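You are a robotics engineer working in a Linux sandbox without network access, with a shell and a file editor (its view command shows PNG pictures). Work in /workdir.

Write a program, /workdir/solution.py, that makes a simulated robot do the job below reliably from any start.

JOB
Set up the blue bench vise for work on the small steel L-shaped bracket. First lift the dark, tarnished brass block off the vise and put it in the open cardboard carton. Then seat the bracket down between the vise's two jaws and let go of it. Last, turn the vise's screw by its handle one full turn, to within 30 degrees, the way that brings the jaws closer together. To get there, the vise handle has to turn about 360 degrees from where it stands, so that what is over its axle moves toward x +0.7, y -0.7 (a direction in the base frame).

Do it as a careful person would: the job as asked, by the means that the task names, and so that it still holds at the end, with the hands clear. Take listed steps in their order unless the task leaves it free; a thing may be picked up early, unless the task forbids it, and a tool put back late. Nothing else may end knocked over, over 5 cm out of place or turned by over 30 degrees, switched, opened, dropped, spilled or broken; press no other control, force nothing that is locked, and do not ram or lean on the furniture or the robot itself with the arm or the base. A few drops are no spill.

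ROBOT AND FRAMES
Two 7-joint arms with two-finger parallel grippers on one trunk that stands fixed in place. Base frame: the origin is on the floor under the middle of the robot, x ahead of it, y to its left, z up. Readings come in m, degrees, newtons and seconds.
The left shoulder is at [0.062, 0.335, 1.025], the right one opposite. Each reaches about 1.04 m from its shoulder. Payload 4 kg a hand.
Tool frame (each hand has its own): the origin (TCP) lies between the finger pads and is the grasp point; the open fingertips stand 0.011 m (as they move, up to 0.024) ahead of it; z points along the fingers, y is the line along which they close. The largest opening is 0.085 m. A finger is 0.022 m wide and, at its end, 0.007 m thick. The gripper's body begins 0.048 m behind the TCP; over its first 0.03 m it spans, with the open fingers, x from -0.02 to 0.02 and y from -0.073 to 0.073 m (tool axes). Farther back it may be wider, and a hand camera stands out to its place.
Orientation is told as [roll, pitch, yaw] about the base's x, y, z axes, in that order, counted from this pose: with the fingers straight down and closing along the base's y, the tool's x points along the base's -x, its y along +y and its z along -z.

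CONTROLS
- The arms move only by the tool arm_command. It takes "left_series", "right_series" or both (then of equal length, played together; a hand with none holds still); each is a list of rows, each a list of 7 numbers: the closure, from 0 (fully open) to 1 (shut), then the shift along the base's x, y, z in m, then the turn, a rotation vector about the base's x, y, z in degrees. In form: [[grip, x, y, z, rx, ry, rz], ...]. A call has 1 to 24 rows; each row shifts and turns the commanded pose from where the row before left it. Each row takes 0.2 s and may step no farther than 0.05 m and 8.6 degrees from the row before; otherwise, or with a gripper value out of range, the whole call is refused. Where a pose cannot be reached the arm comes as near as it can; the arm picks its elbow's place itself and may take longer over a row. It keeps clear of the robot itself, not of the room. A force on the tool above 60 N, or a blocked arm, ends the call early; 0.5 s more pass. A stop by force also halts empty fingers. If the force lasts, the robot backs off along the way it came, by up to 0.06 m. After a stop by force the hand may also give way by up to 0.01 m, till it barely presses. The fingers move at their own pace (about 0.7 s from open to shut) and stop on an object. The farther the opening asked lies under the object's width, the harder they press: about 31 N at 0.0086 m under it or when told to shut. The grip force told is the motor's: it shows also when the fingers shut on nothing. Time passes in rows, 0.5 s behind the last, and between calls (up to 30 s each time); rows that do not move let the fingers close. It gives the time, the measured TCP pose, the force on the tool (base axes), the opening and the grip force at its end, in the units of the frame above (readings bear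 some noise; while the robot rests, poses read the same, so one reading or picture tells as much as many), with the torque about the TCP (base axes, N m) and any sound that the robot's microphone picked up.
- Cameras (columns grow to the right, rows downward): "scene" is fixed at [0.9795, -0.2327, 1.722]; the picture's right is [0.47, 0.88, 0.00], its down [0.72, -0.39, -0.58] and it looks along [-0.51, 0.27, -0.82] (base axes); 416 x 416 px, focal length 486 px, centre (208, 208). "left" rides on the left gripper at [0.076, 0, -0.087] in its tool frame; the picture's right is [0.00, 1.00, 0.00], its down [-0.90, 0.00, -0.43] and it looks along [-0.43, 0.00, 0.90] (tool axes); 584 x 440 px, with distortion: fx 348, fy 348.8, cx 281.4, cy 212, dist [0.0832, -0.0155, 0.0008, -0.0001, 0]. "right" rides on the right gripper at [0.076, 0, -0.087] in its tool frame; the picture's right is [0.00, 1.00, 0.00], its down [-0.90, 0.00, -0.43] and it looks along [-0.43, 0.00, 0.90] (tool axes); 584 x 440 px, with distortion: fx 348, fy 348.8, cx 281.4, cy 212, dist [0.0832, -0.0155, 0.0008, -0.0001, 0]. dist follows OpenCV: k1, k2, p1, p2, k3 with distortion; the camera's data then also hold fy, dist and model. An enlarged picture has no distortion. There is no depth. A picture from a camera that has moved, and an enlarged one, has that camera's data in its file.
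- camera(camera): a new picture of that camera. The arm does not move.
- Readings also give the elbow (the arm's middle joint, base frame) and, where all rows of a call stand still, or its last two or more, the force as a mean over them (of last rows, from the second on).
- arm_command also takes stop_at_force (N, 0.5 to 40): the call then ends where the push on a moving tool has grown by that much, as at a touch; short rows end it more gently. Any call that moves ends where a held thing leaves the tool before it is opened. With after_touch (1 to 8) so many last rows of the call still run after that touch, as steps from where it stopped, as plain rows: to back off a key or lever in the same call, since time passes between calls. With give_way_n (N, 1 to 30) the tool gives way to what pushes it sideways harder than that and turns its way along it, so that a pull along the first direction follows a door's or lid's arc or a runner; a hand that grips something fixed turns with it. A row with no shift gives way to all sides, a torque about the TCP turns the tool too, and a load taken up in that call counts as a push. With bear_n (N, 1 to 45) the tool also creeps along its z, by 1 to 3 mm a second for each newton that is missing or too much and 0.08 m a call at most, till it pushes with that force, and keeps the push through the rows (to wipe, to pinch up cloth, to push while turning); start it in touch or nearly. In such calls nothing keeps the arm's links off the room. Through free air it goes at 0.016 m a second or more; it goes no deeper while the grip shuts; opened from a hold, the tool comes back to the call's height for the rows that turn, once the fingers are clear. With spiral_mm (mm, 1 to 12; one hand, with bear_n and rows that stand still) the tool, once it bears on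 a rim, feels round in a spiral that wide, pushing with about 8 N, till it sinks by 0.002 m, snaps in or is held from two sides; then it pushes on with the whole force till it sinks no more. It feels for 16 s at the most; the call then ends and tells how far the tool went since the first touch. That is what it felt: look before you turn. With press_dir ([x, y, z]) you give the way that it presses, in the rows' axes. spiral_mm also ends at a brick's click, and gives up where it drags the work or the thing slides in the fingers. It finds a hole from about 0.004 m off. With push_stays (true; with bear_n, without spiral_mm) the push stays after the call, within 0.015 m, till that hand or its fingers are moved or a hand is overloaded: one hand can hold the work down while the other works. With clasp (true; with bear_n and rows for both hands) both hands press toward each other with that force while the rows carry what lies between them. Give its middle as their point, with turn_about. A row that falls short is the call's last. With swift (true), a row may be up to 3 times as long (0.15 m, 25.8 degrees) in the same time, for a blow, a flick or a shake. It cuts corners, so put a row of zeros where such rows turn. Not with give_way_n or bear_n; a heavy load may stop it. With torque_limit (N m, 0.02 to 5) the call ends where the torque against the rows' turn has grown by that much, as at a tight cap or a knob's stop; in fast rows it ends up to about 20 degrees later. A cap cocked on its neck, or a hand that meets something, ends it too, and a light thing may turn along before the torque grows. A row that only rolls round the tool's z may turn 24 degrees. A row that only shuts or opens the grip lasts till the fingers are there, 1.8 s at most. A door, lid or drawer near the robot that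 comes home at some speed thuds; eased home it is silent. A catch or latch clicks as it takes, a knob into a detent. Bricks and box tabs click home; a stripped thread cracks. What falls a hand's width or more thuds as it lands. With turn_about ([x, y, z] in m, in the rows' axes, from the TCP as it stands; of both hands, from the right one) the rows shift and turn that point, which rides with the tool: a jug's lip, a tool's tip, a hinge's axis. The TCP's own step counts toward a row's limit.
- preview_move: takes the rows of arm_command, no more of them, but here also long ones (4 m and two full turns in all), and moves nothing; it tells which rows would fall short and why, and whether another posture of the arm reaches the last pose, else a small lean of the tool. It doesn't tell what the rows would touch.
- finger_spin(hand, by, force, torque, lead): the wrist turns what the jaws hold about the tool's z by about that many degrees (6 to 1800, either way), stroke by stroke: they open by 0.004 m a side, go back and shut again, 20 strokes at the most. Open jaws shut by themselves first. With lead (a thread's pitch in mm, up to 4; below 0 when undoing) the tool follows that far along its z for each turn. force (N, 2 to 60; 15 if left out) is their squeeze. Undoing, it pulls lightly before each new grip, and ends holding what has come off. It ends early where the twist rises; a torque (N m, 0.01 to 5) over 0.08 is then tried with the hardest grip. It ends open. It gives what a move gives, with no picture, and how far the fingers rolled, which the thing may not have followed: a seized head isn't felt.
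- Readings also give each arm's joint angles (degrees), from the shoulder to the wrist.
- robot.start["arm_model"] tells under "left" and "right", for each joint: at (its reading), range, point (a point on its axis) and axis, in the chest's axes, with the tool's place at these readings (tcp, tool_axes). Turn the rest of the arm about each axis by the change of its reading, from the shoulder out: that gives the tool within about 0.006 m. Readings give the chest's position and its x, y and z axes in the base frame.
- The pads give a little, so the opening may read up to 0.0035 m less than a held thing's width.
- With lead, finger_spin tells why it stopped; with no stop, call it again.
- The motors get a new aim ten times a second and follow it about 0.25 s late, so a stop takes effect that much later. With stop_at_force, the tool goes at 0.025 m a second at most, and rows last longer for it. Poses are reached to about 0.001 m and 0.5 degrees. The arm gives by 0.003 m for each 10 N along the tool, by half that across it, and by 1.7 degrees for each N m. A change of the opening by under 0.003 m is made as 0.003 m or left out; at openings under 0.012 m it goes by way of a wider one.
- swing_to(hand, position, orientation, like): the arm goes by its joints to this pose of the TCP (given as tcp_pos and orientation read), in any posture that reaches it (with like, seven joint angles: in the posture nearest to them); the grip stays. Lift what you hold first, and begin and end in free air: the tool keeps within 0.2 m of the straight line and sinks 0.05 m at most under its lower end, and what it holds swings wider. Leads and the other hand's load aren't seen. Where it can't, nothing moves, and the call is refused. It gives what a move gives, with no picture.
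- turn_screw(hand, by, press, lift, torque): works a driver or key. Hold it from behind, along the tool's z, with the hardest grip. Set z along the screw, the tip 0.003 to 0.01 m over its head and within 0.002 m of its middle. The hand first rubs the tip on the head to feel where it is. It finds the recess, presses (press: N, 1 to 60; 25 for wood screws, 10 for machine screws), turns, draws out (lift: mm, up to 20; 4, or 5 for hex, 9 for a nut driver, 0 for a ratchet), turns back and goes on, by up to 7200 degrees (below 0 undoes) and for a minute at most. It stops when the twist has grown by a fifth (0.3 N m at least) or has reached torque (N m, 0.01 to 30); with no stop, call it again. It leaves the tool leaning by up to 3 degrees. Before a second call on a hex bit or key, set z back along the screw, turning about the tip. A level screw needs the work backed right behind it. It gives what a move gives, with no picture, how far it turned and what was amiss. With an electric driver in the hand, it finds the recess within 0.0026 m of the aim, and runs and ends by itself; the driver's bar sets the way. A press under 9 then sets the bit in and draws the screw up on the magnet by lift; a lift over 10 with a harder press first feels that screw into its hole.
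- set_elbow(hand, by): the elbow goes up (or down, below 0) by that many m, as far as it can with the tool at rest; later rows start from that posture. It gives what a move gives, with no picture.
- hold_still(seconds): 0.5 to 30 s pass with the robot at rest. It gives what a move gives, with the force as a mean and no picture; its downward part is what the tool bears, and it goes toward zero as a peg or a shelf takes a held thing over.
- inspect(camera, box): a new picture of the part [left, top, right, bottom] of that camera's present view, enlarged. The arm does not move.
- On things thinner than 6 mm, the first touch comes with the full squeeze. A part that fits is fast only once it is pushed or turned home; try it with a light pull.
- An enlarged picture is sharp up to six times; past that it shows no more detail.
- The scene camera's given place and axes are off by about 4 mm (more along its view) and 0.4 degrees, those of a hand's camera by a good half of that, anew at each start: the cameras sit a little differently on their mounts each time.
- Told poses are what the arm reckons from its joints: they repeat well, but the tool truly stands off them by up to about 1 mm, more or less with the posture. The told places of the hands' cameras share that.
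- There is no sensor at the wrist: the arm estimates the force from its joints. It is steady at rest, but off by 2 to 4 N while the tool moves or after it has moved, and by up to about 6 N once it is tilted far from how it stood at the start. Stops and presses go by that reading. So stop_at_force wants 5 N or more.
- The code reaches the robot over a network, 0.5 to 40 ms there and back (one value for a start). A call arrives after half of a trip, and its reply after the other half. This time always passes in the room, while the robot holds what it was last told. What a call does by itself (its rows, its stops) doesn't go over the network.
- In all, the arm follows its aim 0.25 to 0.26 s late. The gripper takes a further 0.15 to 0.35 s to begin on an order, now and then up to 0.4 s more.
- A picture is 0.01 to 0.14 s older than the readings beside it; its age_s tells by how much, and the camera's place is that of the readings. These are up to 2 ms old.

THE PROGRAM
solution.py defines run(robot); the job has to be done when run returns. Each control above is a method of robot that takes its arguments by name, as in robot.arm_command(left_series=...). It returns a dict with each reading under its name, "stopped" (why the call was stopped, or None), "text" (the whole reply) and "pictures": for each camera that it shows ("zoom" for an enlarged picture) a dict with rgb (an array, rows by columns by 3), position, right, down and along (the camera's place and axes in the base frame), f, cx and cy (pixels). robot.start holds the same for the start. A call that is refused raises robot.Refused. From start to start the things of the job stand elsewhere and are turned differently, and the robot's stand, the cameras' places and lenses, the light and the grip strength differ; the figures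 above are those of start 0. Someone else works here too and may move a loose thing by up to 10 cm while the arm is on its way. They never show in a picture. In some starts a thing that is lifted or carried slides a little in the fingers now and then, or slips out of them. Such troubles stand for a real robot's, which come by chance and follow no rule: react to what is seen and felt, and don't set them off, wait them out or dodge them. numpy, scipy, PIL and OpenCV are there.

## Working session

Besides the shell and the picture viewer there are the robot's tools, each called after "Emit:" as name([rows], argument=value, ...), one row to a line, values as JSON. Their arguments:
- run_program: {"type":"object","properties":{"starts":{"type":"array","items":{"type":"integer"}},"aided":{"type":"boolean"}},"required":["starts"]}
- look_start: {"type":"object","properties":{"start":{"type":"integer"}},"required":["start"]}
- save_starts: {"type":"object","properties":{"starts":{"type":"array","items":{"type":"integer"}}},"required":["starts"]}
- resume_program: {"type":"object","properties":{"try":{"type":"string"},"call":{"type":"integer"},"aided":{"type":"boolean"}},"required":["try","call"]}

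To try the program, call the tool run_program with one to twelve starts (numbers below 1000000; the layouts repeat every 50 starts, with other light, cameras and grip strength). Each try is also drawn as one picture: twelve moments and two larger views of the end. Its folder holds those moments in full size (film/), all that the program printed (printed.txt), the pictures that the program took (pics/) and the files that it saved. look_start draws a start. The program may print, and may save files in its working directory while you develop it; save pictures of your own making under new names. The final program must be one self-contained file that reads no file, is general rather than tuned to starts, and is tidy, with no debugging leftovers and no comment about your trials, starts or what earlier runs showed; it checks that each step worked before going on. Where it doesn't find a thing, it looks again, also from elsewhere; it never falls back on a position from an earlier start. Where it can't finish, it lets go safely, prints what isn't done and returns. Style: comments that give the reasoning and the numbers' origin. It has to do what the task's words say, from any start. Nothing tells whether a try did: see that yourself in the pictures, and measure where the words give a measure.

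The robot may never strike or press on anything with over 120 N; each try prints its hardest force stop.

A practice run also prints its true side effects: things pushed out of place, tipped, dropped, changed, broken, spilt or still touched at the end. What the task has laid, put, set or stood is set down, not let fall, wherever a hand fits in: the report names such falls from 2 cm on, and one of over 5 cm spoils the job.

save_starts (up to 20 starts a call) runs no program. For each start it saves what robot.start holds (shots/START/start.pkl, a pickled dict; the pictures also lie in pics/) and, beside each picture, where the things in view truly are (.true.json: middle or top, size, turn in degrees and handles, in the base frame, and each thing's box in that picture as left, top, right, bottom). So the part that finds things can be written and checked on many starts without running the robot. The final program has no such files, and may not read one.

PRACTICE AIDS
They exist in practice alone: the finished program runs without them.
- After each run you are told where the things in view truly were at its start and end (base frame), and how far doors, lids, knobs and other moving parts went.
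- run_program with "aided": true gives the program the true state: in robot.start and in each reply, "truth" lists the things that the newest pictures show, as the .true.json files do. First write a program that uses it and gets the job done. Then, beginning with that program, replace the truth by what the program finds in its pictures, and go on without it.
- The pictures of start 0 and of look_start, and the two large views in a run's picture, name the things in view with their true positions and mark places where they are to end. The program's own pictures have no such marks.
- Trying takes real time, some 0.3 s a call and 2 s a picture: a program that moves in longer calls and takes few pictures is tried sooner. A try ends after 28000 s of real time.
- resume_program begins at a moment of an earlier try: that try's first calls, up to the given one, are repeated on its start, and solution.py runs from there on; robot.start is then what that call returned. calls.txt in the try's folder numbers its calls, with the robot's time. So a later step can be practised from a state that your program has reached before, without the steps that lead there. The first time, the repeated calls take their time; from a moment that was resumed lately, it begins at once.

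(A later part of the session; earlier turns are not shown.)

```bash
cd /workdir; cat src/g_job.py
```

```text
# ---------------------------------------------------------------- the job

TOUCH = 7          # N: the force reading wanders by up to 4 N while the arm moves
REACHED = 3 * MM   # a free hand ends up to 2 mm from its goal


class GivenUp(Exception):
    """Every way has been tried."""


class Job:
    def __init__(self, robot):
        self.arms = Arms(robot)
        self.scene = Scene(self.arms)
        self.planner = Planner(self.scene, self.arms)

    # Moving about

    def cross(self, side, goal):
        """Through free air, with whatever the hand holds. Tells whether the hand got there."""
        arms = self.arms
        for near, poses in self.planner.paths(side, arms.pose(side), goal)[:6]:
            if arms.reaches(side, poses):
                # Where it may brush something the hand goes guarded, which also makes it slow.
                arms.follow(side, poses, **({"stop_at_force": 15} if near > 2 else {}))
                break
        now = arms.pose(side)
        return distance(now, goal) < 8 * MM and np.linalg.norm(rotvec_between(now, goal)) < 5

    def travel(self, side, goal):
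        """The other hand makes room first. An arm that is wound up, or falls short, starts afresh
        from its parking place."""
        if self.arms.active and (self.arms.active != side or self.arms.wound(side)):
            self.park()
        for _ in range(2):
            self.arms.active = side
            if self.cross(side, goal):
                return
            self.park()
        self.planner.failures.append(goal)
        raise Failed("the arm did not get where it was sent")

    def park(self):
        arms, side = self.arms, self.arms.active
        if not self.cross(side, parked(side)):
            # A swing sinks by 0.05 m at the most, so from 1.15 m it clears all on the bench.
            self.withdraw(side, Z * max(1.15 - arms.pose(side)[2, 3], 0))
        arms.unwind(side)
        if not arms.load:
            arms.active = None

    def advance(self, side, goal, step=5 * MM):
        """Guarded, so slowly. Tells whether the hand got there."""
        self.arms.go(side, goal, step, stop_at_force=TOUCH)
        return distance(self.arms.pose(side), goal) < REACHED

    def withdraw(self, side, way):
        self.arms.go(side, shift(way) @ self.arms.pose(side), 10 * MM, stop_at_force=20)

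    def recover(self, trouble):
        """An empty hand rises until it has room to open."""
        print(f"Trying again: {trouble}.")
        arms, side = self.arms, self.arms.active
        if side and not arms.load:
            for _ in range(4):
                if gap(hand_shape(0, OPEN), arms.pose(side)[None], self.scene.solids())[0] < 5 * MM:
                    self.withdraw(side, 0.03 * Z)
            arms.open_to(side, OPEN)

    # Looking

    def locate(self, thing):
        """Find the thing with a hand's camera: where it was last, else where the scene camera sees
        it, else along the bench; from above at first, then from other sides."""
        arms, scene = self.arms, self.scene
        last = [] if thing.pose is None else [thing.pose]
        near = 0.33 if arms.load else 0.27

        def leads():
            yield from ((pose, near, -Z) for pose in last)
            if arms.active and not arms.load:
                self.park()    # out of the scene camera's view
            if scene.find(thing, "scene"):
                yield thing.pose, near, -Z
            for direction in (-Z, *RANDOM.normal(size=(3, 3)) * [0.4, 0.4, 0] - Z):
                yield from ((pose, 0.35, direction) for pose in last + scene.places_to_search(thing))

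        for pose, away, direction in leads():
            side, tool = self.planner.best_view(thing, apply(pose, thing.corners), away, direction)
            try:
                self.travel(side, tool)
            except Lost:
                raise
            except Failed as trouble:
                print(f"Looking on: {trouble}.")
                continue
            if scene.find(thing, side):
                return
            thing.upset = bool(last and thing.holds)
        raise GivenUp(f"the {thing.name} can't be found")

    def check_site(self, site):
        """The vise's place is only touched up; the carton is loose and may have been moved."""
        scene = self.scene
        if site is scene.in_vise:
            scene.confirm(scene.vise)
        elif site is scene.in_carton and not scene.confirm(scene.carton):
            self.locate(scene.carton)

    # Picking up and laying down

    def pick_up(self, thing, pick):
        arms, side, planned = self.arms, pick.side, thing.pose
        self.travel(side, pick.raised())
        # The plan stands if the thing is off by no more than some 10 mm and 5 degrees.
        if not self.scene.find(thing, side) or detour(planned, thing.pose) > 0.1:
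            self.planner.failures.append(pick.raised())
            raise Failed(f"the {thing.name} does not lie as it seemed to")
        tool = thing.pose @ inverse(planned) @ pick.tool
        arms.open_to(side, pick.hold.wide)
        arms.go(side, shift(pick.way) @ tool)
        if not self.advance(side, tool):
            self.back_out(pick, f"the hand met something on its way to the {thing.name}")
        arms.open_to(side, 0)
        if abs(arms.width(side) - pick.hold.width) > min(5 * MM, 0.75 * pick.hold.width):
            arms.open_to(side, max(pick.hold.wide, arms.width(side) + 8 * MM))
            self.back_out(pick, f"the fingers did not close on the {thing.name} as planned")
        arms.load = Load(thing, pick.hold, pick.grasp)
        self.withdraw(side, pick.way)

    def back_out(self, move, why):
        self.planner.failures.append(move.tool)
        self.arms.go(move.side, move.raised(), 10 * MM, stop_at_force=20)
        raise Failed(why)

    def set_down(self, place):
        """Lower the load until it touches, and let go only then. It may have slid in the fingers
        by a centimetre or so; a touch much earlier is on a jaw or a wall."""
        arms, side = self.arms, place.side
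        arms.go(side, place.raised())
        # The last stretch is straight down, in short rows for a gentle stop.
        missed = (self.advance(side, shift(place.way * 0.1) @ place.tool)
                  and self.advance(side, shift(-15 * MM * Z) @ place.tool, 1.5 * MM))
        if missed or arms.pose(side)[2, 3] > place.tool[2, 3] + 18 * MM:
            self.back_out(place, f"the {arms.load.thing.name} did not touch down where it should")
        self.let_go(place.way)

    def let_go(self, way):
        arms, side = self.arms, self.arms.active
        load, arms.load = arms.load, None
        load.thing.upset = False
        arms.open_to(side, load.hold.loose)
        self.withdraw(side, way)
        arms.open_to(side, OPEN)

    def lay_down(self, place, site):
        """Over the site, look at it afresh, as it may have been moved, and plan anew; go down once
        that plan starts where the hand is. Tells whether it got done."""
        side = place.side
        for _ in range(6):
            try:
                self.travel(side, place.raised())
                self.scene.look(side)
                self.check_site(site)
                place = self.planner.best_placing(site)
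                if place.cost > FEASIBLE:
                    break
                if detour(self.arms.pose(side), place.raised()) < 0.25:    # 25 mm and 14 degrees
                    self.set_down(place)
                    return True
            except Lost:
                raise
            except Failed as trouble:
                self.recover(trouble)
                place = self.planner.best_placing(site)
        return False

    def lay_aside(self):
        bench = self.scene.bench()
        if not self.lay_down(self.planner.best_placing(bench), bench):
            raise GivenUp(f"there is no place for the {self.arms.load.thing.name}")

    def plan(self, thing, site):
        """The grasp that can pick the thing up may not fit into the site. Then it goes to a spot
        on the bench first, from which either hand takes it the better way."""
        def cost(plan):
            return sum(move.cost for move in plan)

        best, target = self.planner.best_transfer(thing, site), site
        least = cost(best) - 2    # each lift is a chance to drop it, so a second one must pay well
        for rest in range(len(thing.rest_costs)):
            if least > 3:
                second = self.planner.best_transfer(thing, site, self.scene.bench(), rest)
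                bench = self.scene.bench(afterwards=second[0])
                first = self.planner.best_transfer(thing, bench)
                if max(cost(first), cost(second)) < least:
                    best, target, least = first, bench, max(cost(first), cost(second))
        return *best, target

    def check_neighbours(self, thing):
        """A thing that fell may have knocked others aside."""
        for other in (self.scene.carton, self.scene.block, self.scene.bracket):
            near = other.pose is not None and 0 < distance(other.pose, thing.pose) < 0.15
            if near and not self.scene.find(other, self.arms.active):
                self.locate(other)

    def in_place(self, thing, site):
        if self.scene.lies_in(thing, site):
            self.check_site(site)
        return self.scene.lies_in(thing, site)

    def bring(self, thing, site):
        """Look, and move the thing, until a look shows it in the site. If it only fell in there,
        it is taken up and set down properly."""
        nearby = False    # whether the hand's camera should show it from where it is
        fell = False
        for _ in range(16):
            try:
                if not (nearby and self.arms.active and self.scene.find(thing, self.arms.active)):
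                    self.locate(thing)
                nearby = True
                if fell:
                    self.check_neighbours(thing)
                elif self.in_place(thing, site):
                    return
                fell = False
                pick, place, target = self.plan(thing, site)
                if pick.cost > FEASIBLE:
                    nearby = False
                    raise Failed(f"no grasp reaches the {thing.name}")
                self.pick_up(thing, pick)
                if not self.lay_down(place, target):
                    self.lay_aside()
            except Failed as trouble:
                fell, thing.upset = isinstance(trouble, Lost), True
                self.recover(trouble)
        raise GivenUp(f"the {thing.name} could not be put in its place")

    # The screw

    def read_crank(self, expected, doubt):
        """From above, a level crank looks the same as one 15 degrees off; so look from the front."""
        vise = self.scene.vise.pose
        points = place_of(knob_places(vise, np.arange(0, 360, 90)))
        for aside in (0, 0.3, -0.3, 0.6, -0.6):
            try:
                self.travel(*self.planner.best_view(self.scene.crank, points, 0.25,
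                                                    vise[:3, :3] @ [aside, 0.8, -1]))
            except Failed as trouble:
                print(f"Looking on: {trouble}.")
                continue
            angle = self.scene.find_crank(self.arms.active, expected, doubt)
            if angle is not None:
                return angle
        raise GivenUp("the crank can't be made out")

    def turn_screw(self):
        """The hand counts the turn as it leads the knob round; the camera checks where it ends."""
        angle, goal = self.read_crank(0, 180), None
        for _ in range(8):
            end = angle + 360 if goal is None else goal
            try:
                holding = self.take_knob(angle, end)
                goal = end
                angle = self.lead_knob(holding, angle, goal)
            except Failed as trouble:
                self.recover(trouble)
            # Until the hand has had the knob, it may be at the other end of the bar.
            angle = self.read_crank(angle, 180 if goal is None else 90)
            if goal is not None and abs(goal - angle) < 15:
                return
        raise GivenUp("the screw could not be turned all the way")

    def take_knob(self, angle, goal):
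        arms, vise = self.arms, self.scene.vise.pose
        _, side, holding = min(self.planner.best_cranking(side, np.linspace(angle, goal, 13))
                               for side in SIDES)
        tool = knob_places(vise, angle) @ holding
        self.travel(side, tool @ shift(-0.06 * Z))
        arms.open_to(side, KNOB_CLEAR)
        if self.advance(side, tool):
            arms.open_to(side, 0)
            if self.has_knob():
                return holding
        self.leave_knob()
        raise Failed("the fingers did not get hold of the knob")

    def has_knob(self):
        return abs(self.arms.width(self.arms.active) - KNOB_WIDTH) < 3.5 * MM

    def lead_knob(self, holding, angle, goal):
        """Gives the angle up to which the hand surely had the knob. The screw takes under 20 N at
        the knob; twice that means a jam."""
        arms, vise = self.arms, self.scene.vise.pose
        while angle != goal:
            end = np.clip(goal, angle - 60, angle + 60)
            poses = knob_places(vise, np.linspace(angle, end, 13)[1:]) @ holding
            if arms.follow(arms.active, poses, stop_at_force=35) or not self.has_knob():
                break
            angle = end
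        self.scene.crank.pose = crank_poses(vise, angle)
        self.leave_knob()
        return angle

    def leave_knob(self):
        arms, side = self.arms, self.arms.active
        arms.open_to(side, KNOB_CLEAR)
        self.withdraw(side, -0.06 * arms.pose(side)[:3, 2])
        arms.open_to(side, OPEN)

    # All of it

    def survey(self):
        """Each thing is an obstacle while the others are handled, so the small ones are looked for
        already, if only in passing."""
        arms, scene = self.arms, self.scene
        if scene.find(scene.vise, "scene"):
            scene.find(scene.carton, "scene")
        for arms.active in SIDES:
            self.park()
        scene.look("scene")
        scene.map_clutter()
        for thing in (scene.vise, scene.carton):
            self.locate(thing)
            for small in (scene.block, scene.bracket):
                if small.pose is None:
                    scene.find(small, arms.active)

    def finish(self):
        """Whatever happened, leave nothing in the fingers and take the hand away."""
        arms = self.arms
        with contextlib.suppress(Failed, GivenUp):
            if arms.load:
                self.lay_aside()
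        with contextlib.suppress(Failed):
            if arms.load:
                self.advance(arms.active, shift(-0.3 * Z) @ arms.pose(arms.active))
                self.let_go(0.06 * Z)
        with contextlib.suppress(Failed):
            if arms.active:
                self.park()


def run(robot):
    job = Job(robot)
    scene = job.scene
    steps = {"find the vise and the carton": job.survey,
             "put the block in the carton": lambda: job.bring(scene.block, scene.in_carton),
             "seat the bracket in the vise": lambda: job.bring(scene.bracket, scene.in_vise),
             "turn the screw": job.turn_screw}
    for done, step in enumerate(steps.values()):
        try:
            step()
        except (GivenUp, Failed, robot.Refused) as trouble:
            print(f"Stopped: {trouble}. Not done: {'; '.join(list(steps)[done:])}.")
            break
    else:
        print("Done: the block is in the carton, the bracket in the vise, and the screw turned.")
    job.finish()
```

```bash
cd /workdir; cat src/a_geom.py src/b_shapes.py src/c_see.py
```

```text
import contextlib
import itertools

import cv2
import numpy as np
from scipy.spatial.transform import Rotation

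MM = 0.001
X, Y, Z = np.eye(3)


# ---------------------------------------------------------------- geometry
# A pose is a 4 x 4 matrix; most functions also take stacks of them. A shape is an array of boxes
# (x0, x1, y0, y1, z0, z1, edge radius), and a solid is a pair (pose, shape).

def shape(*boxes):
    """Boxes given in mm, with or without an edge radius."""
    return np.array([(*box, 0)[:7] for box in boxes], float) * MM


def unit(v):
    return v / (np.linalg.norm(v, axis=-1, keepdims=True) + 1e-12)


def shift(v):
    v = np.asarray(v, float)
    pose = np.tile(np.eye(4), (*v.shape[:-1], 1, 1))
    pose[..., :3, 3] = v
    return pose


def turn(rotvec):
    """Rotation by a rotation vector in degrees."""
    rotvec = np.asarray(rotvec, float)
    pose = shift(np.zeros_like(rotvec))
    pose[..., :3, :3] = Rotation.from_rotvec(rotvec, degrees=True).as_matrix()
    return pose


def turned(pose, rotvec):
    """The pose turned on the spot, about the base's axes."""
    result = turn(rotvec) @ pose
    result[..., :3, 3] = pose[..., :3, 3]
    return result


def inverse(pose):
    result = shift(-np.einsum("...ji,...j->...i", pose[..., :3, :3], pose[..., :3, 3]))
    result[..., :3, :3] = np.swapaxes(pose[..., :3, :3], -1, -2)
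    return result


def place_of(pose):
    return pose[..., :3, 3]


def rotvec_between(a, b):
    change = b[..., :3, :3] @ np.swapaxes(a[..., :3, :3], -1, -2)
    return Rotation.from_matrix(change).as_rotvec(degrees=True)


def distance(a, b):
    return np.linalg.norm(place_of(a) - place_of(b), axis=-1)


def angle_between(a, b):
    return np.degrees(np.arccos(np.clip((unit(a) * unit(b)).sum(-1), -1, 1)))


def line(a, b, step, wind=0):
    """Poses from after a up to b, at most step and 8 degrees apart (a row may turn 8.6). The
    tool's z swings the shortest way, and the tool rolls about it, with wind extra turns."""
    swing = unit(np.cross(a[:3, 2], b[:3, 2])) * angle_between(a[:3, 2], b[:3, 2])
    rest = inverse(turn(swing) @ a) @ b
    roll = np.degrees(np.arctan2(rest[1, 0], rest[0, 0])) + 360 * wind
    count = 1 + int(max(distance(a, b) / step, np.linalg.norm([*swing, roll]) / 8))
    shares = np.arange(1, count + 1)[:, None] / count
    poses = turn(shares * swing) @ a @ turn(shares * roll * Z)
    poses[:, :3, 3] = place_of(a) + shares * (place_of(b) - place_of(a))
    return poses


def apply(pose, points):
    return points @ np.swapaxes(pose[..., :3, :3], -1, -2) + pose[..., None, :3, 3]


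def corners(boxes):
    return np.array([c for box in boxes for c in itertools.product(*box[:6].reshape(3, 2))])


def grid(*axes):
    return np.stack(np.meshgrid(*axes, indexing="ij"), -1).reshape(-1, len(axes))


def inside(boxes, points):
    points = points[:, None]
    return ((points > boxes[:, 0:6:2]) & (points < boxes[:, 1:6:2])).all(2).any(1)


def skin(boxes, spacing):
    """Points spread over the faces of a shape, and their normals."""
    points, normals = [], []
    for box, normal in itertools.product(boxes, [X, Y, Z, -X, -Y, -Z]):
        half = (box[1:6:2] - box[0:6:2]) / 2
        flat = np.where(normal, 0, np.maximum(half - box[6], 0))
        face = grid(*[np.linspace(-h, h, 3 + 2 * int(2 * h / spacing))[1::2] for h in flat])
        face += box[0:6:2] + half + normal * half
        face = face[~inside(boxes, face + 0.1 * MM * normal)]
        points += list(face)
        normals += [normal] * len(face)
    return np.array(points), np.array(normals)


def hidden(eye, points, solids):
    """Which points a solid hides from the eye, or each from its own eye (slab test). The boxes are
    shrunk a little, so that a point on a box's own surface stays visible."""
    result = np.zeros(len(points), bool)
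    for pose, boxes in solids:
        start = apply(inverse(pose), eye.reshape(-1, 3))[:, None]
        ray = apply(inverse(pose), points)[:, None] - start + 1e-12
        shrink = 0.2 * MM + 0.4 * boxes[:, 6:]
        a, b = (boxes[:, 0:6:2] + shrink - start) / ray, (boxes[:, 1:6:2] - shrink - start) / ray
        enter, leave = np.minimum(a, b).max(2), np.maximum(a, b).min(2)
        result |= ((enter < leave) & (enter < 1) & (leave > 0)).any(1)
    return result


def gap(boxes, poses, solids, enough=0.007):
    """Least distance from the shape, at each pose, to the solids; below 0 where they overlap, and
    no more than enough. Two boxes are apart along one of their six axes or their cross products."""
    def middle_and_half(b):
        return (b[:, 1:6:2] + b[:, 0:6:2]) / 2, (b[:, 1:6:2] - b[:, 0:6:2]) / 2

    middle, half = middle_and_half(boxes)
    least = np.full(len(poses), enough)
    for pose, others in solids:
        rows = np.moveaxis((inverse(pose) @ poses)[:, :3], 0, 1)
        centres = rows[..., :3] @ middle.T + rows[..., 3:]
        extents = np.abs(rows[..., :3]) @ half.T
        low, high = centres - extents, centres + extents
        lowest, highest = low.min((1, 2)), high.max((1, 2))
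        for centre, size in zip(*middle_and_half(others)):
            start, end = centre - size - enough, centre + size + enough
            if (lowest > end).any() or (highest < start).any():
                continue
            i, j = np.nonzero(((low < end[:, None, None]) & (high > start[:, None, None])).all(0))
            r, own, off = rows[:, i, :3].transpose(0, 2, 1), half[j].T, centres[:, i, j]
            off, a, size = off - centre[:, None], np.abs(r), size[:, None]
            after, before = [1, 2, 0], [2, 0, 1]
            crossed = (np.abs(off[before, None] * r[after] - off[after, None] * r[before])
                       - size[after, None] * a[before] - size[before, None] * a[after]
                       - own[after] * a[:, before] - own[before] * a[:, after] - 1e-6)
            apart = np.vstack([np.abs(off) - size - extents[:, i, j],
                               np.abs((off[:, None] * r).sum(0)) - own - (size[:, None] * a).sum(0),
                               *crossed / np.sqrt(np.maximum(1 - a ** 2, 1e-9))])
            np.minimum.at(least, i, apart.max(0))
    return least


# ---------------------------------------------------------------- the things and the hand
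# Sizes are in mm, measured in calibrated pictures.

# The vise's frame lies on the bench under the middle of the gap; y runs along the screw, away from
# the handle, and z up.
VISE_BODY = shape((-50, 50, 20, 50, 76, 110, 4),       # fixed jaw
                  (-30, 30, 25, 97, 0, 82, 10),        # its pillar
                  (-56, 56, -10, 110, 0, 14, 3))       # base plate
VISE_SLIDE = shape((-50, 50, -48, -20, 76, 110, 4),    # moving jaw
                   (-30, 30, -48, -23, 17, 85, 12),    # its foot
                   (-15, 15, -86, 30, 43, 71, 2))      # the beam, which is the floor of the gap
PLATE_TOP, BEAM_TOP, PILLAR_TOP, JAW_TOP = 14 * MM, 71 * MM, 82 * MM, 110 * MM
# The crank's frame lies where its bar crosses the axle, with x toward the knob.
AXLE = np.array([0, -100, 33]) * MM
CRANK = shape((-60, 60, -5, 5, -5, 5, 5), (47, 63, -48, -1, -8, 8, 8))
KNOB = np.array([55, -32, 0]) * MM    # where to hold it: the fingertips then miss the bar by 6 mm
KNOB_WIDTH, KNOB_CLEAR = 16 * MM, 40 * MM    # the fingers' opening on it, and to come and go
SCREW_PITCH = 5 * MM

# The carton's frame lies on the bench; those of the block and the bracket in their middles.
CARTON = shape((-62.5, 62.5, -42.5, -39.5, 0, 70), (-62.5, 62.5, 39.5, 42.5, 0, 70),
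               (-62.5, -59.5, -39.5, 39.5, 0, 70), (59.5, 62.5, -39.5, 39.5, 0, 70),
               (-59.5, 59.5, -39.5, 39.5, 0, 3))
CARTON_FLOOR, CARTON_TOP = 3 * MM, 70 * MM
BLOCK = shape((-14, 14, -35, 35, -14, 14, 1))
BRACKET = shape((-7, 7, -12.5, 12.5, -12.5, -10.5), (-7, 7, -12.5, -10.5, -10.5, 12.5))
# In the vise's frame, as it is bolted down: the bench, and the cabinets along its back.
FURNITURE = shape((-1500, 1500, -40, 1000, -40, 0), (-1500, 1500, 400, 1000, 0, 800))

OPEN = 85 * MM
PAD_HALF_WIDTH = 11 * MM
FINGER_BOXES = 11    # so many boxes of the hand's shape, up to the knuckles, show in its camera
HAND_CAMERA = shift([0.076, 0, -0.087]) @ turn(-Y * 25.5)    # looks along its z, with -x down


def crank_poses(vise, angles):
    """A positive angle turns the top of the crank to the right and draws the jaw in."""
    return (vise @ shift(AXLE + np.multiply.outer(angles / 360 * SCREW_PITCH, Y))
            @ turn(np.multiply.outer(angles, Y)))


def knob_places(vise, angles):
    """Poses at the knob that keep the vise's orientation."""
    return crank_poses(vise, angles) @ shift(KNOB) @ turn(np.multiply.outer(-angles, Y))


def fingertip(width):
    """How far the tips stand ahead of the TCP: they swing on 57.5 mm links, 11 mm when open."""
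    return (np.sqrt(57.5 ** 2 - (width / 2 / MM - 5.5) ** 2) - 33) * MM


def hand_shape(width, opening=0):
    """The hand in the tool frame, with all that the fingers sweep from width to a wider opening."""
    inner, outer, tip = width / 2 / MM, max(width, opening) / 2 / MM, fingertip(width) / MM
    span = max(66, outer + 31)
    finger = [(-11, 11, inner, outer + 7, tip - 38, tip),                      # pad
              (-7.5, 7.5, inner + 7, outer + 13.5, tip - 44, tip - 5),         # its backing
              (-19.5, 19.5, inner * 0.9, outer + 14, -52, tip - 38),           # inner link
              (-13.5, 13.5, inner + 14, outer + 31, -52, tip - 44),            # outer link
              (-13.5, 13.5, inner + 14, span, -54, tip - 62)]                  # and its elbow
    mirrored = [(x0, x1, -y1, -y0, z0, z1) for x0, x1, y0, y1, z0, z1 in finger]
    return shape(*finger, *mirrored,
                 (-20, 20, -span, span, -92, -48),                             # knuckles
                 (-40, 40, -42, 42, -300, -88), (-58, -35, -18, 18, -130, -85),    # body, plug
                 (40, 88, -48, 48, -180, -130), (40, 100, -16, 16, -122, -78))     # cameras


class Hold:
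    """A way to pinch a thing: along which axis, and which of its boxes. Enough is the share of
    those boxes that should lie between the pads."""

    def __init__(self, boxes, axis, enough):
        self.axis, self.enough = axis, enough
        self.points = np.vstack([grid(*np.linspace(box[0:6:2], box[1:6:2], 9)[1::2].T)
                                 for box in boxes])
        self.middle = self.points.mean(0)
        self.width = np.ptp(corners(boxes) @ axis)
        # 9 mm a side cover the error of sight. 4 mm a side let go, but under 12 mm the gripper
        # goes by way of a wider opening, which a tight place has no room for.
        self.wide = min(self.width + 18 * MM, OPEN)
        self.loose = max(self.width + 8 * MM, 14 * MM)


# Each of these lies in the same way on every face that can be down; the first is the usual one.
BLOCK_HOLDS = [Hold(BLOCK, X, 0.2), Hold(BLOCK, Z, 0.2), Hold(BLOCK, Y, 0.5)]
BRACKET_HOLDS = [Hold(BRACKET, X, 0.4), Hold(BRACKET[1:], Y, 0.75), Hold(BRACKET[:1], Z, 0.75)]


# ---------------------------------------------------------------- seeing

CIRCLE = turn(np.outer(np.arange(0, 360, 20), Z))[:, :2, 0]


class Outline:
    """Points along the edges of a shape."""

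    def __init__(self, boxes, spacing):
        self.boxes = boxes
        rows = []
        for box, axis in itertools.product(boxes, range(3)):
            radius = box[6]
            core = box[:6].reshape(3, 2) + [radius, -radius]
            count = round((core[axis, 1] - core[axis, 0]) / spacing)
            along, first, second = np.roll(np.eye(3), -axis, 0)
            for i, j, k in itertools.product((0, 1), (0, 1), range(count)):
                point = (along * np.interp(k + 0.5, (0, count), core[axis])
                         + first * core[(axis + 1) % 3, i] + second * core[(axis + 2) % 3, j])
                rows.append((point, along, first * (2 * i - 1), second * (2 * j - 1), [radius] * 3))
        rows = np.array(rows)
        # Only outer edges, which have one of the four quadrants round them filled, show reliably.
        filled = sum(inside(boxes, rows[:, 0] + 0.1 * MM * (a * rows[:, 2] + b * rows[:, 3]))
                     for a in (1, -1) for b in (1, -1))
        self.rows = rows[(filled == 1) | (rows[:, 4, 0] > 0)]

    def seen(self, view, pose):
        """The edge points (and directions, both in the shape's frame) that face the view. A rounded
        edge shows only as a contour, one radius out from the box's core."""
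        points, along, first, second, radius = self.rows.transpose(1, 0, 2)
        ray = points - apply(inverse(pose), view.eye[None])
        outward = unit(np.cross(ray, along))
        outward *= np.sign((outward * (first + second)).sum(1, keepdims=True))
        contour = (ray * first).sum(1) * (ray * second).sum(1) < 0
        points = points + outward * radius
        keep = contour | (radius[:, 0] == 0)
        keep[keep] = ~hidden(view.eye, apply(pose, points[keep]), [(pose, self.boxes)])
        return points[keep], along[keep]


class View:
    """A picture with its camera, and for each edge direction the distance to the nearest edge."""
    BINS = 12

    def __init__(self, picture, eye_error=np.zeros(3), cover=()):
        self.rgb, self.f = picture["rgb"], picture["f"]
        self.centre = np.array([picture["cx"], picture["cy"]]) - 0.5    # pixel middles are whole
        if "dist" in picture:
            def matrix(fy):
                return np.array([[self.f, 0, self.centre[0]], [0, fy, self.centre[1]], [0, 0, 1]])
            maps = cv2.initUndistortRectifyMap(matrix(picture["fy"]), np.array(picture["dist"]), None,
                                               matrix(self.f), self.rgb.shape[1::-1], cv2.CV_32FC1)
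            self.rgb = cv2.remap(self.rgb, *maps, cv2.INTER_LINEAR, borderMode=cv2.BORDER_REPLICATE)
        self.eye = np.array(picture["position"]) + eye_error
        self.axes = np.array([picture["right"], picture["down"], picture["along"]])
        self.size = np.array(self.rgb.shape[1::-1])
        self.cover = list(cover)    # the solids that ride with the camera: fingers, then load
        # In logarithms an edge is as strong in the shade as in the light; the 12 damps the grain.
        self.log = cv2.GaussianBlur(np.log(self.rgb.astype(np.float32) + 12), (0, 0), 1.0)
        self.edge_distance = self._edge_distances()
        # Warmth (red over blue), greenness and brightness.
        self.tint = self.log @ np.float32([[1, -1, 1 / 3], [0, 2, 1 / 3], [-1, -1, 1 / 3]])

    def _edge_distances(self):
        def slopes(image):
            return [cv2.Sobel(image, cv2.CV_32F, *order) / 8 for order in ((1, 0), (0, 1))]

        dx, dy = slopes(self.log)
        # Shadows and wood grain are soft: they are as steep in a blurred picture as in the sharp.
        sharp = np.hypot(dx, dy) - np.hypot(*slopes(cv2.GaussianBlur(self.log, (0, 0), 3)))
        strongest = np.hypot(dx, dy).argmax(2)[..., None]
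        dx, dy, sharp = (np.take_along_axis(d, strongest, 2)[..., 0] for d in (dx, dy, sharp))
        # The camera's grain is alike in all greys, so in logarithms it grows toward the dark. Most
        # pixels show only grain, and an edge must be twice as steep.
        brightness = np.exp(self.log).mean(2)
        grain = np.quantile(np.hypot(dx, dy) * brightness, 0.3) / brightness
        scale = 1000 / np.maximum(2 * grain, 0.02)
        edges = cv2.Canny((dx * scale).astype(np.int16), (dy * scale).astype(np.int16),
                          1000, 1500, L2gradient=True) > 0
        edges &= sharp > 0.012
        facing = np.arctan2(dy, dx) / np.pi * self.BINS
        layers = []
        for k in range(self.BINS):
            near = np.abs((facing - k + self.BINS / 2) % self.BINS - self.BINS / 2) < 1.2
            layers.append(cv2.distanceTransform((~(edges & near)).astype(np.uint8), cv2.DIST_L2, 5))
        return np.minimum(np.vstack(layers), 1000)

    def project(self, points):
        local = (points - self.eye) @ self.axes.T
        return self.centre + self.f * local[..., :2] / np.maximum(local[..., 2:], 0.01)

    def shows(self, points):
        pixels = self.project(points)
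        return ((pixels > 2) & (pixels < self.size - 3)).all(-1)

    def mask(self, colour):
        return cv2.inRange(self.tint, *zip(*colour)) // 255

    def pixels(self, image, pixels):
        """The image's values at these pixels; zero outside it."""
        within = np.clip(pixels.round(), 0, self.size - 1)
        values = image[within[..., 1].astype(int), within[..., 0].astype(int)]
        return values * (np.abs(within - pixels) < 1).all(-1)

    def sample(self, image, points):
        return self.pixels(image, self.project(points))

    def ring(self, image, middles, radius):
        """The image's mean on a ring round each middle, square to the view."""
        return self.sample(image, middles[..., None, :] + CIRCLE @ self.axes[:2] * radius).mean(-1)

    def rim(self, image, points, margin):
        """The image's mean just outside the silhouette of these points."""
        pixels = self.project(points)
        middle = pixels.mean(0)
        reach = ((pixels - middle) @ CIRCLE.T).max(0)
        reach += 1 + margin * self.f / np.linalg.norm(points[0] - self.eye)
        return self.pixels(image, middle + CIRCLE * reach[:, None]).mean()

    def blank(self, image, solids):
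        """Set the image to zero where these solids show."""
        for pose, boxes in solids:
            for pixels in self.project(apply(pose, corners(boxes))).reshape(-1, 8, 2):
                cv2.fillConvexPoly(image, cv2.convexHull(pixels.round().astype(np.int32)), 0)
        return image

    def support(self, points, along, poses, tolerance):
        """For each pose and edge point, how well it falls on a picture edge of its direction, and
        whether it is in the picture. The tolerance is in m, but never finer than the pixels."""
        world = apply(poses, points)
        pixels = self.project(world)
        middle = len(poses) // 2
        step = self.project(apply(poses[middle], points + along * MM)) - pixels[middle]
        layer = np.round(np.arctan2(step[:, 0], -step[:, 1]) / np.pi * self.BINS) % self.BINS
        within = ((pixels >= 0) & (pixels <= self.size - 1)).all(-1)
        pixels[..., 1] += layer * self.size[1]
        off = cv2.remap(self.edge_distance, pixels.astype(np.float32), None, cv2.INTER_LINEAR)
        spread = np.hypot(0.8, tolerance * self.f / np.linalg.norm(world[middle, 0] - self.eye))
        return within * np.exp(-0.5 * (off / spread) ** 2), within


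def match(outline, view, poses, tolerance, others=(), least=0.5):
    """The share of the outline that the view bears out, for poses that are much alike. What other
    solids hide doesn't count; but at least a given share should show, since a few lucky points
    prove nothing."""
    pose = poses[len(poses) // 2]
    points, along = outline.seen(view, pose)
    free = ~hidden(view.eye, apply(pose, points), others)
    if not free.any():
        return np.zeros(len(poses))
    # An edge counts by its length in the picture.
    sight = unit(points - apply(inverse(pose), view.eye[None]))
    lengths = np.linalg.norm(np.cross(along, sight), axis=1)
    found, expected = view.support(points[free], along[free], poses, tolerance)
    return found @ lengths[free] / np.maximum(expected @ lengths[free], least * lengths.sum())


def refine(outline, view, pose, slides, spins, coarse, others=()):
    """Climb to the best match, sliding along and turning about the given axes (base frame), with a
    tolerance that halves from coarse to 0.3 mm."""
    lever = np.linalg.norm(outline.rows[:, 0], axis=1).mean()
    moves = grid(*[(-1, 0, 1)] * (len(slides) + len(spins)))
    slide = moves[:, :len(slides)] @ np.reshape(slides, (-1, 3))
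    spin = np.degrees(moves[:, len(slides):] @ np.reshape(spins, (-1, 3)) / lever)
    stay = len(moves) // 2
    for tolerance in np.geomspace(coarse, 0.3 * MM, 1 + round(np.log2(coarse / 0.3 / MM))):
        for _ in range(10):
            poses = shift(slide * tolerance * 0.7) @ turned(pose, spin * tolerance * 0.7)
            scores = match(outline, view, poses, tolerance, others)
            if scores.max() <= scores[stay] + 1e-3:
                break
            pose = poses[scores.argmax()]
    return pose


def mount_error(view, tool):
    """How far a hand camera truly sits from its told place, in the tool's axes, judged by where it
    shows the open pads. Their edges (mm): the grey side strip's four, and the rubber's far two."""
    ends = np.array([((11.7, 43.7, -27.4), (11.7, 43.7, 6.6)), ((11.7, 49, -27.4), (11.7, 49, 6.6)),
                     ((11.7, 43.7, -27.4), (11.7, 49, -27.4)), ((11.7, 43.7, 6.6), (11.7, 49, 6.6)),
                     ((-10.3, 42.5, -27.4), (-10.3, 42.5, 7)), ((-7, 42.5, 10), (9, 42.5, 10))]) * MM
    ends = np.vstack([ends, ends * [1, -1, 1]])
    points = np.linspace(ends[:, 0], ends[:, 1], 17)[1::2].reshape(-1, 3)
    along = np.tile(unit(ends[:, 1] - ends[:, 0]), (8, 1))
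    offset = np.zeros(3)
    for step, tolerance in ((1.2 * MM, 0.8 * MM), (0.2 * MM, 0.2 * MM)):
        offsets = offset + grid(*[np.arange(-7, 8) * step] * 3)
        found, _ = view.support(points, along, tool @ shift(offsets), tolerance)
        offset = offsets[found.sum(1).argmax()]
    return -offset
```

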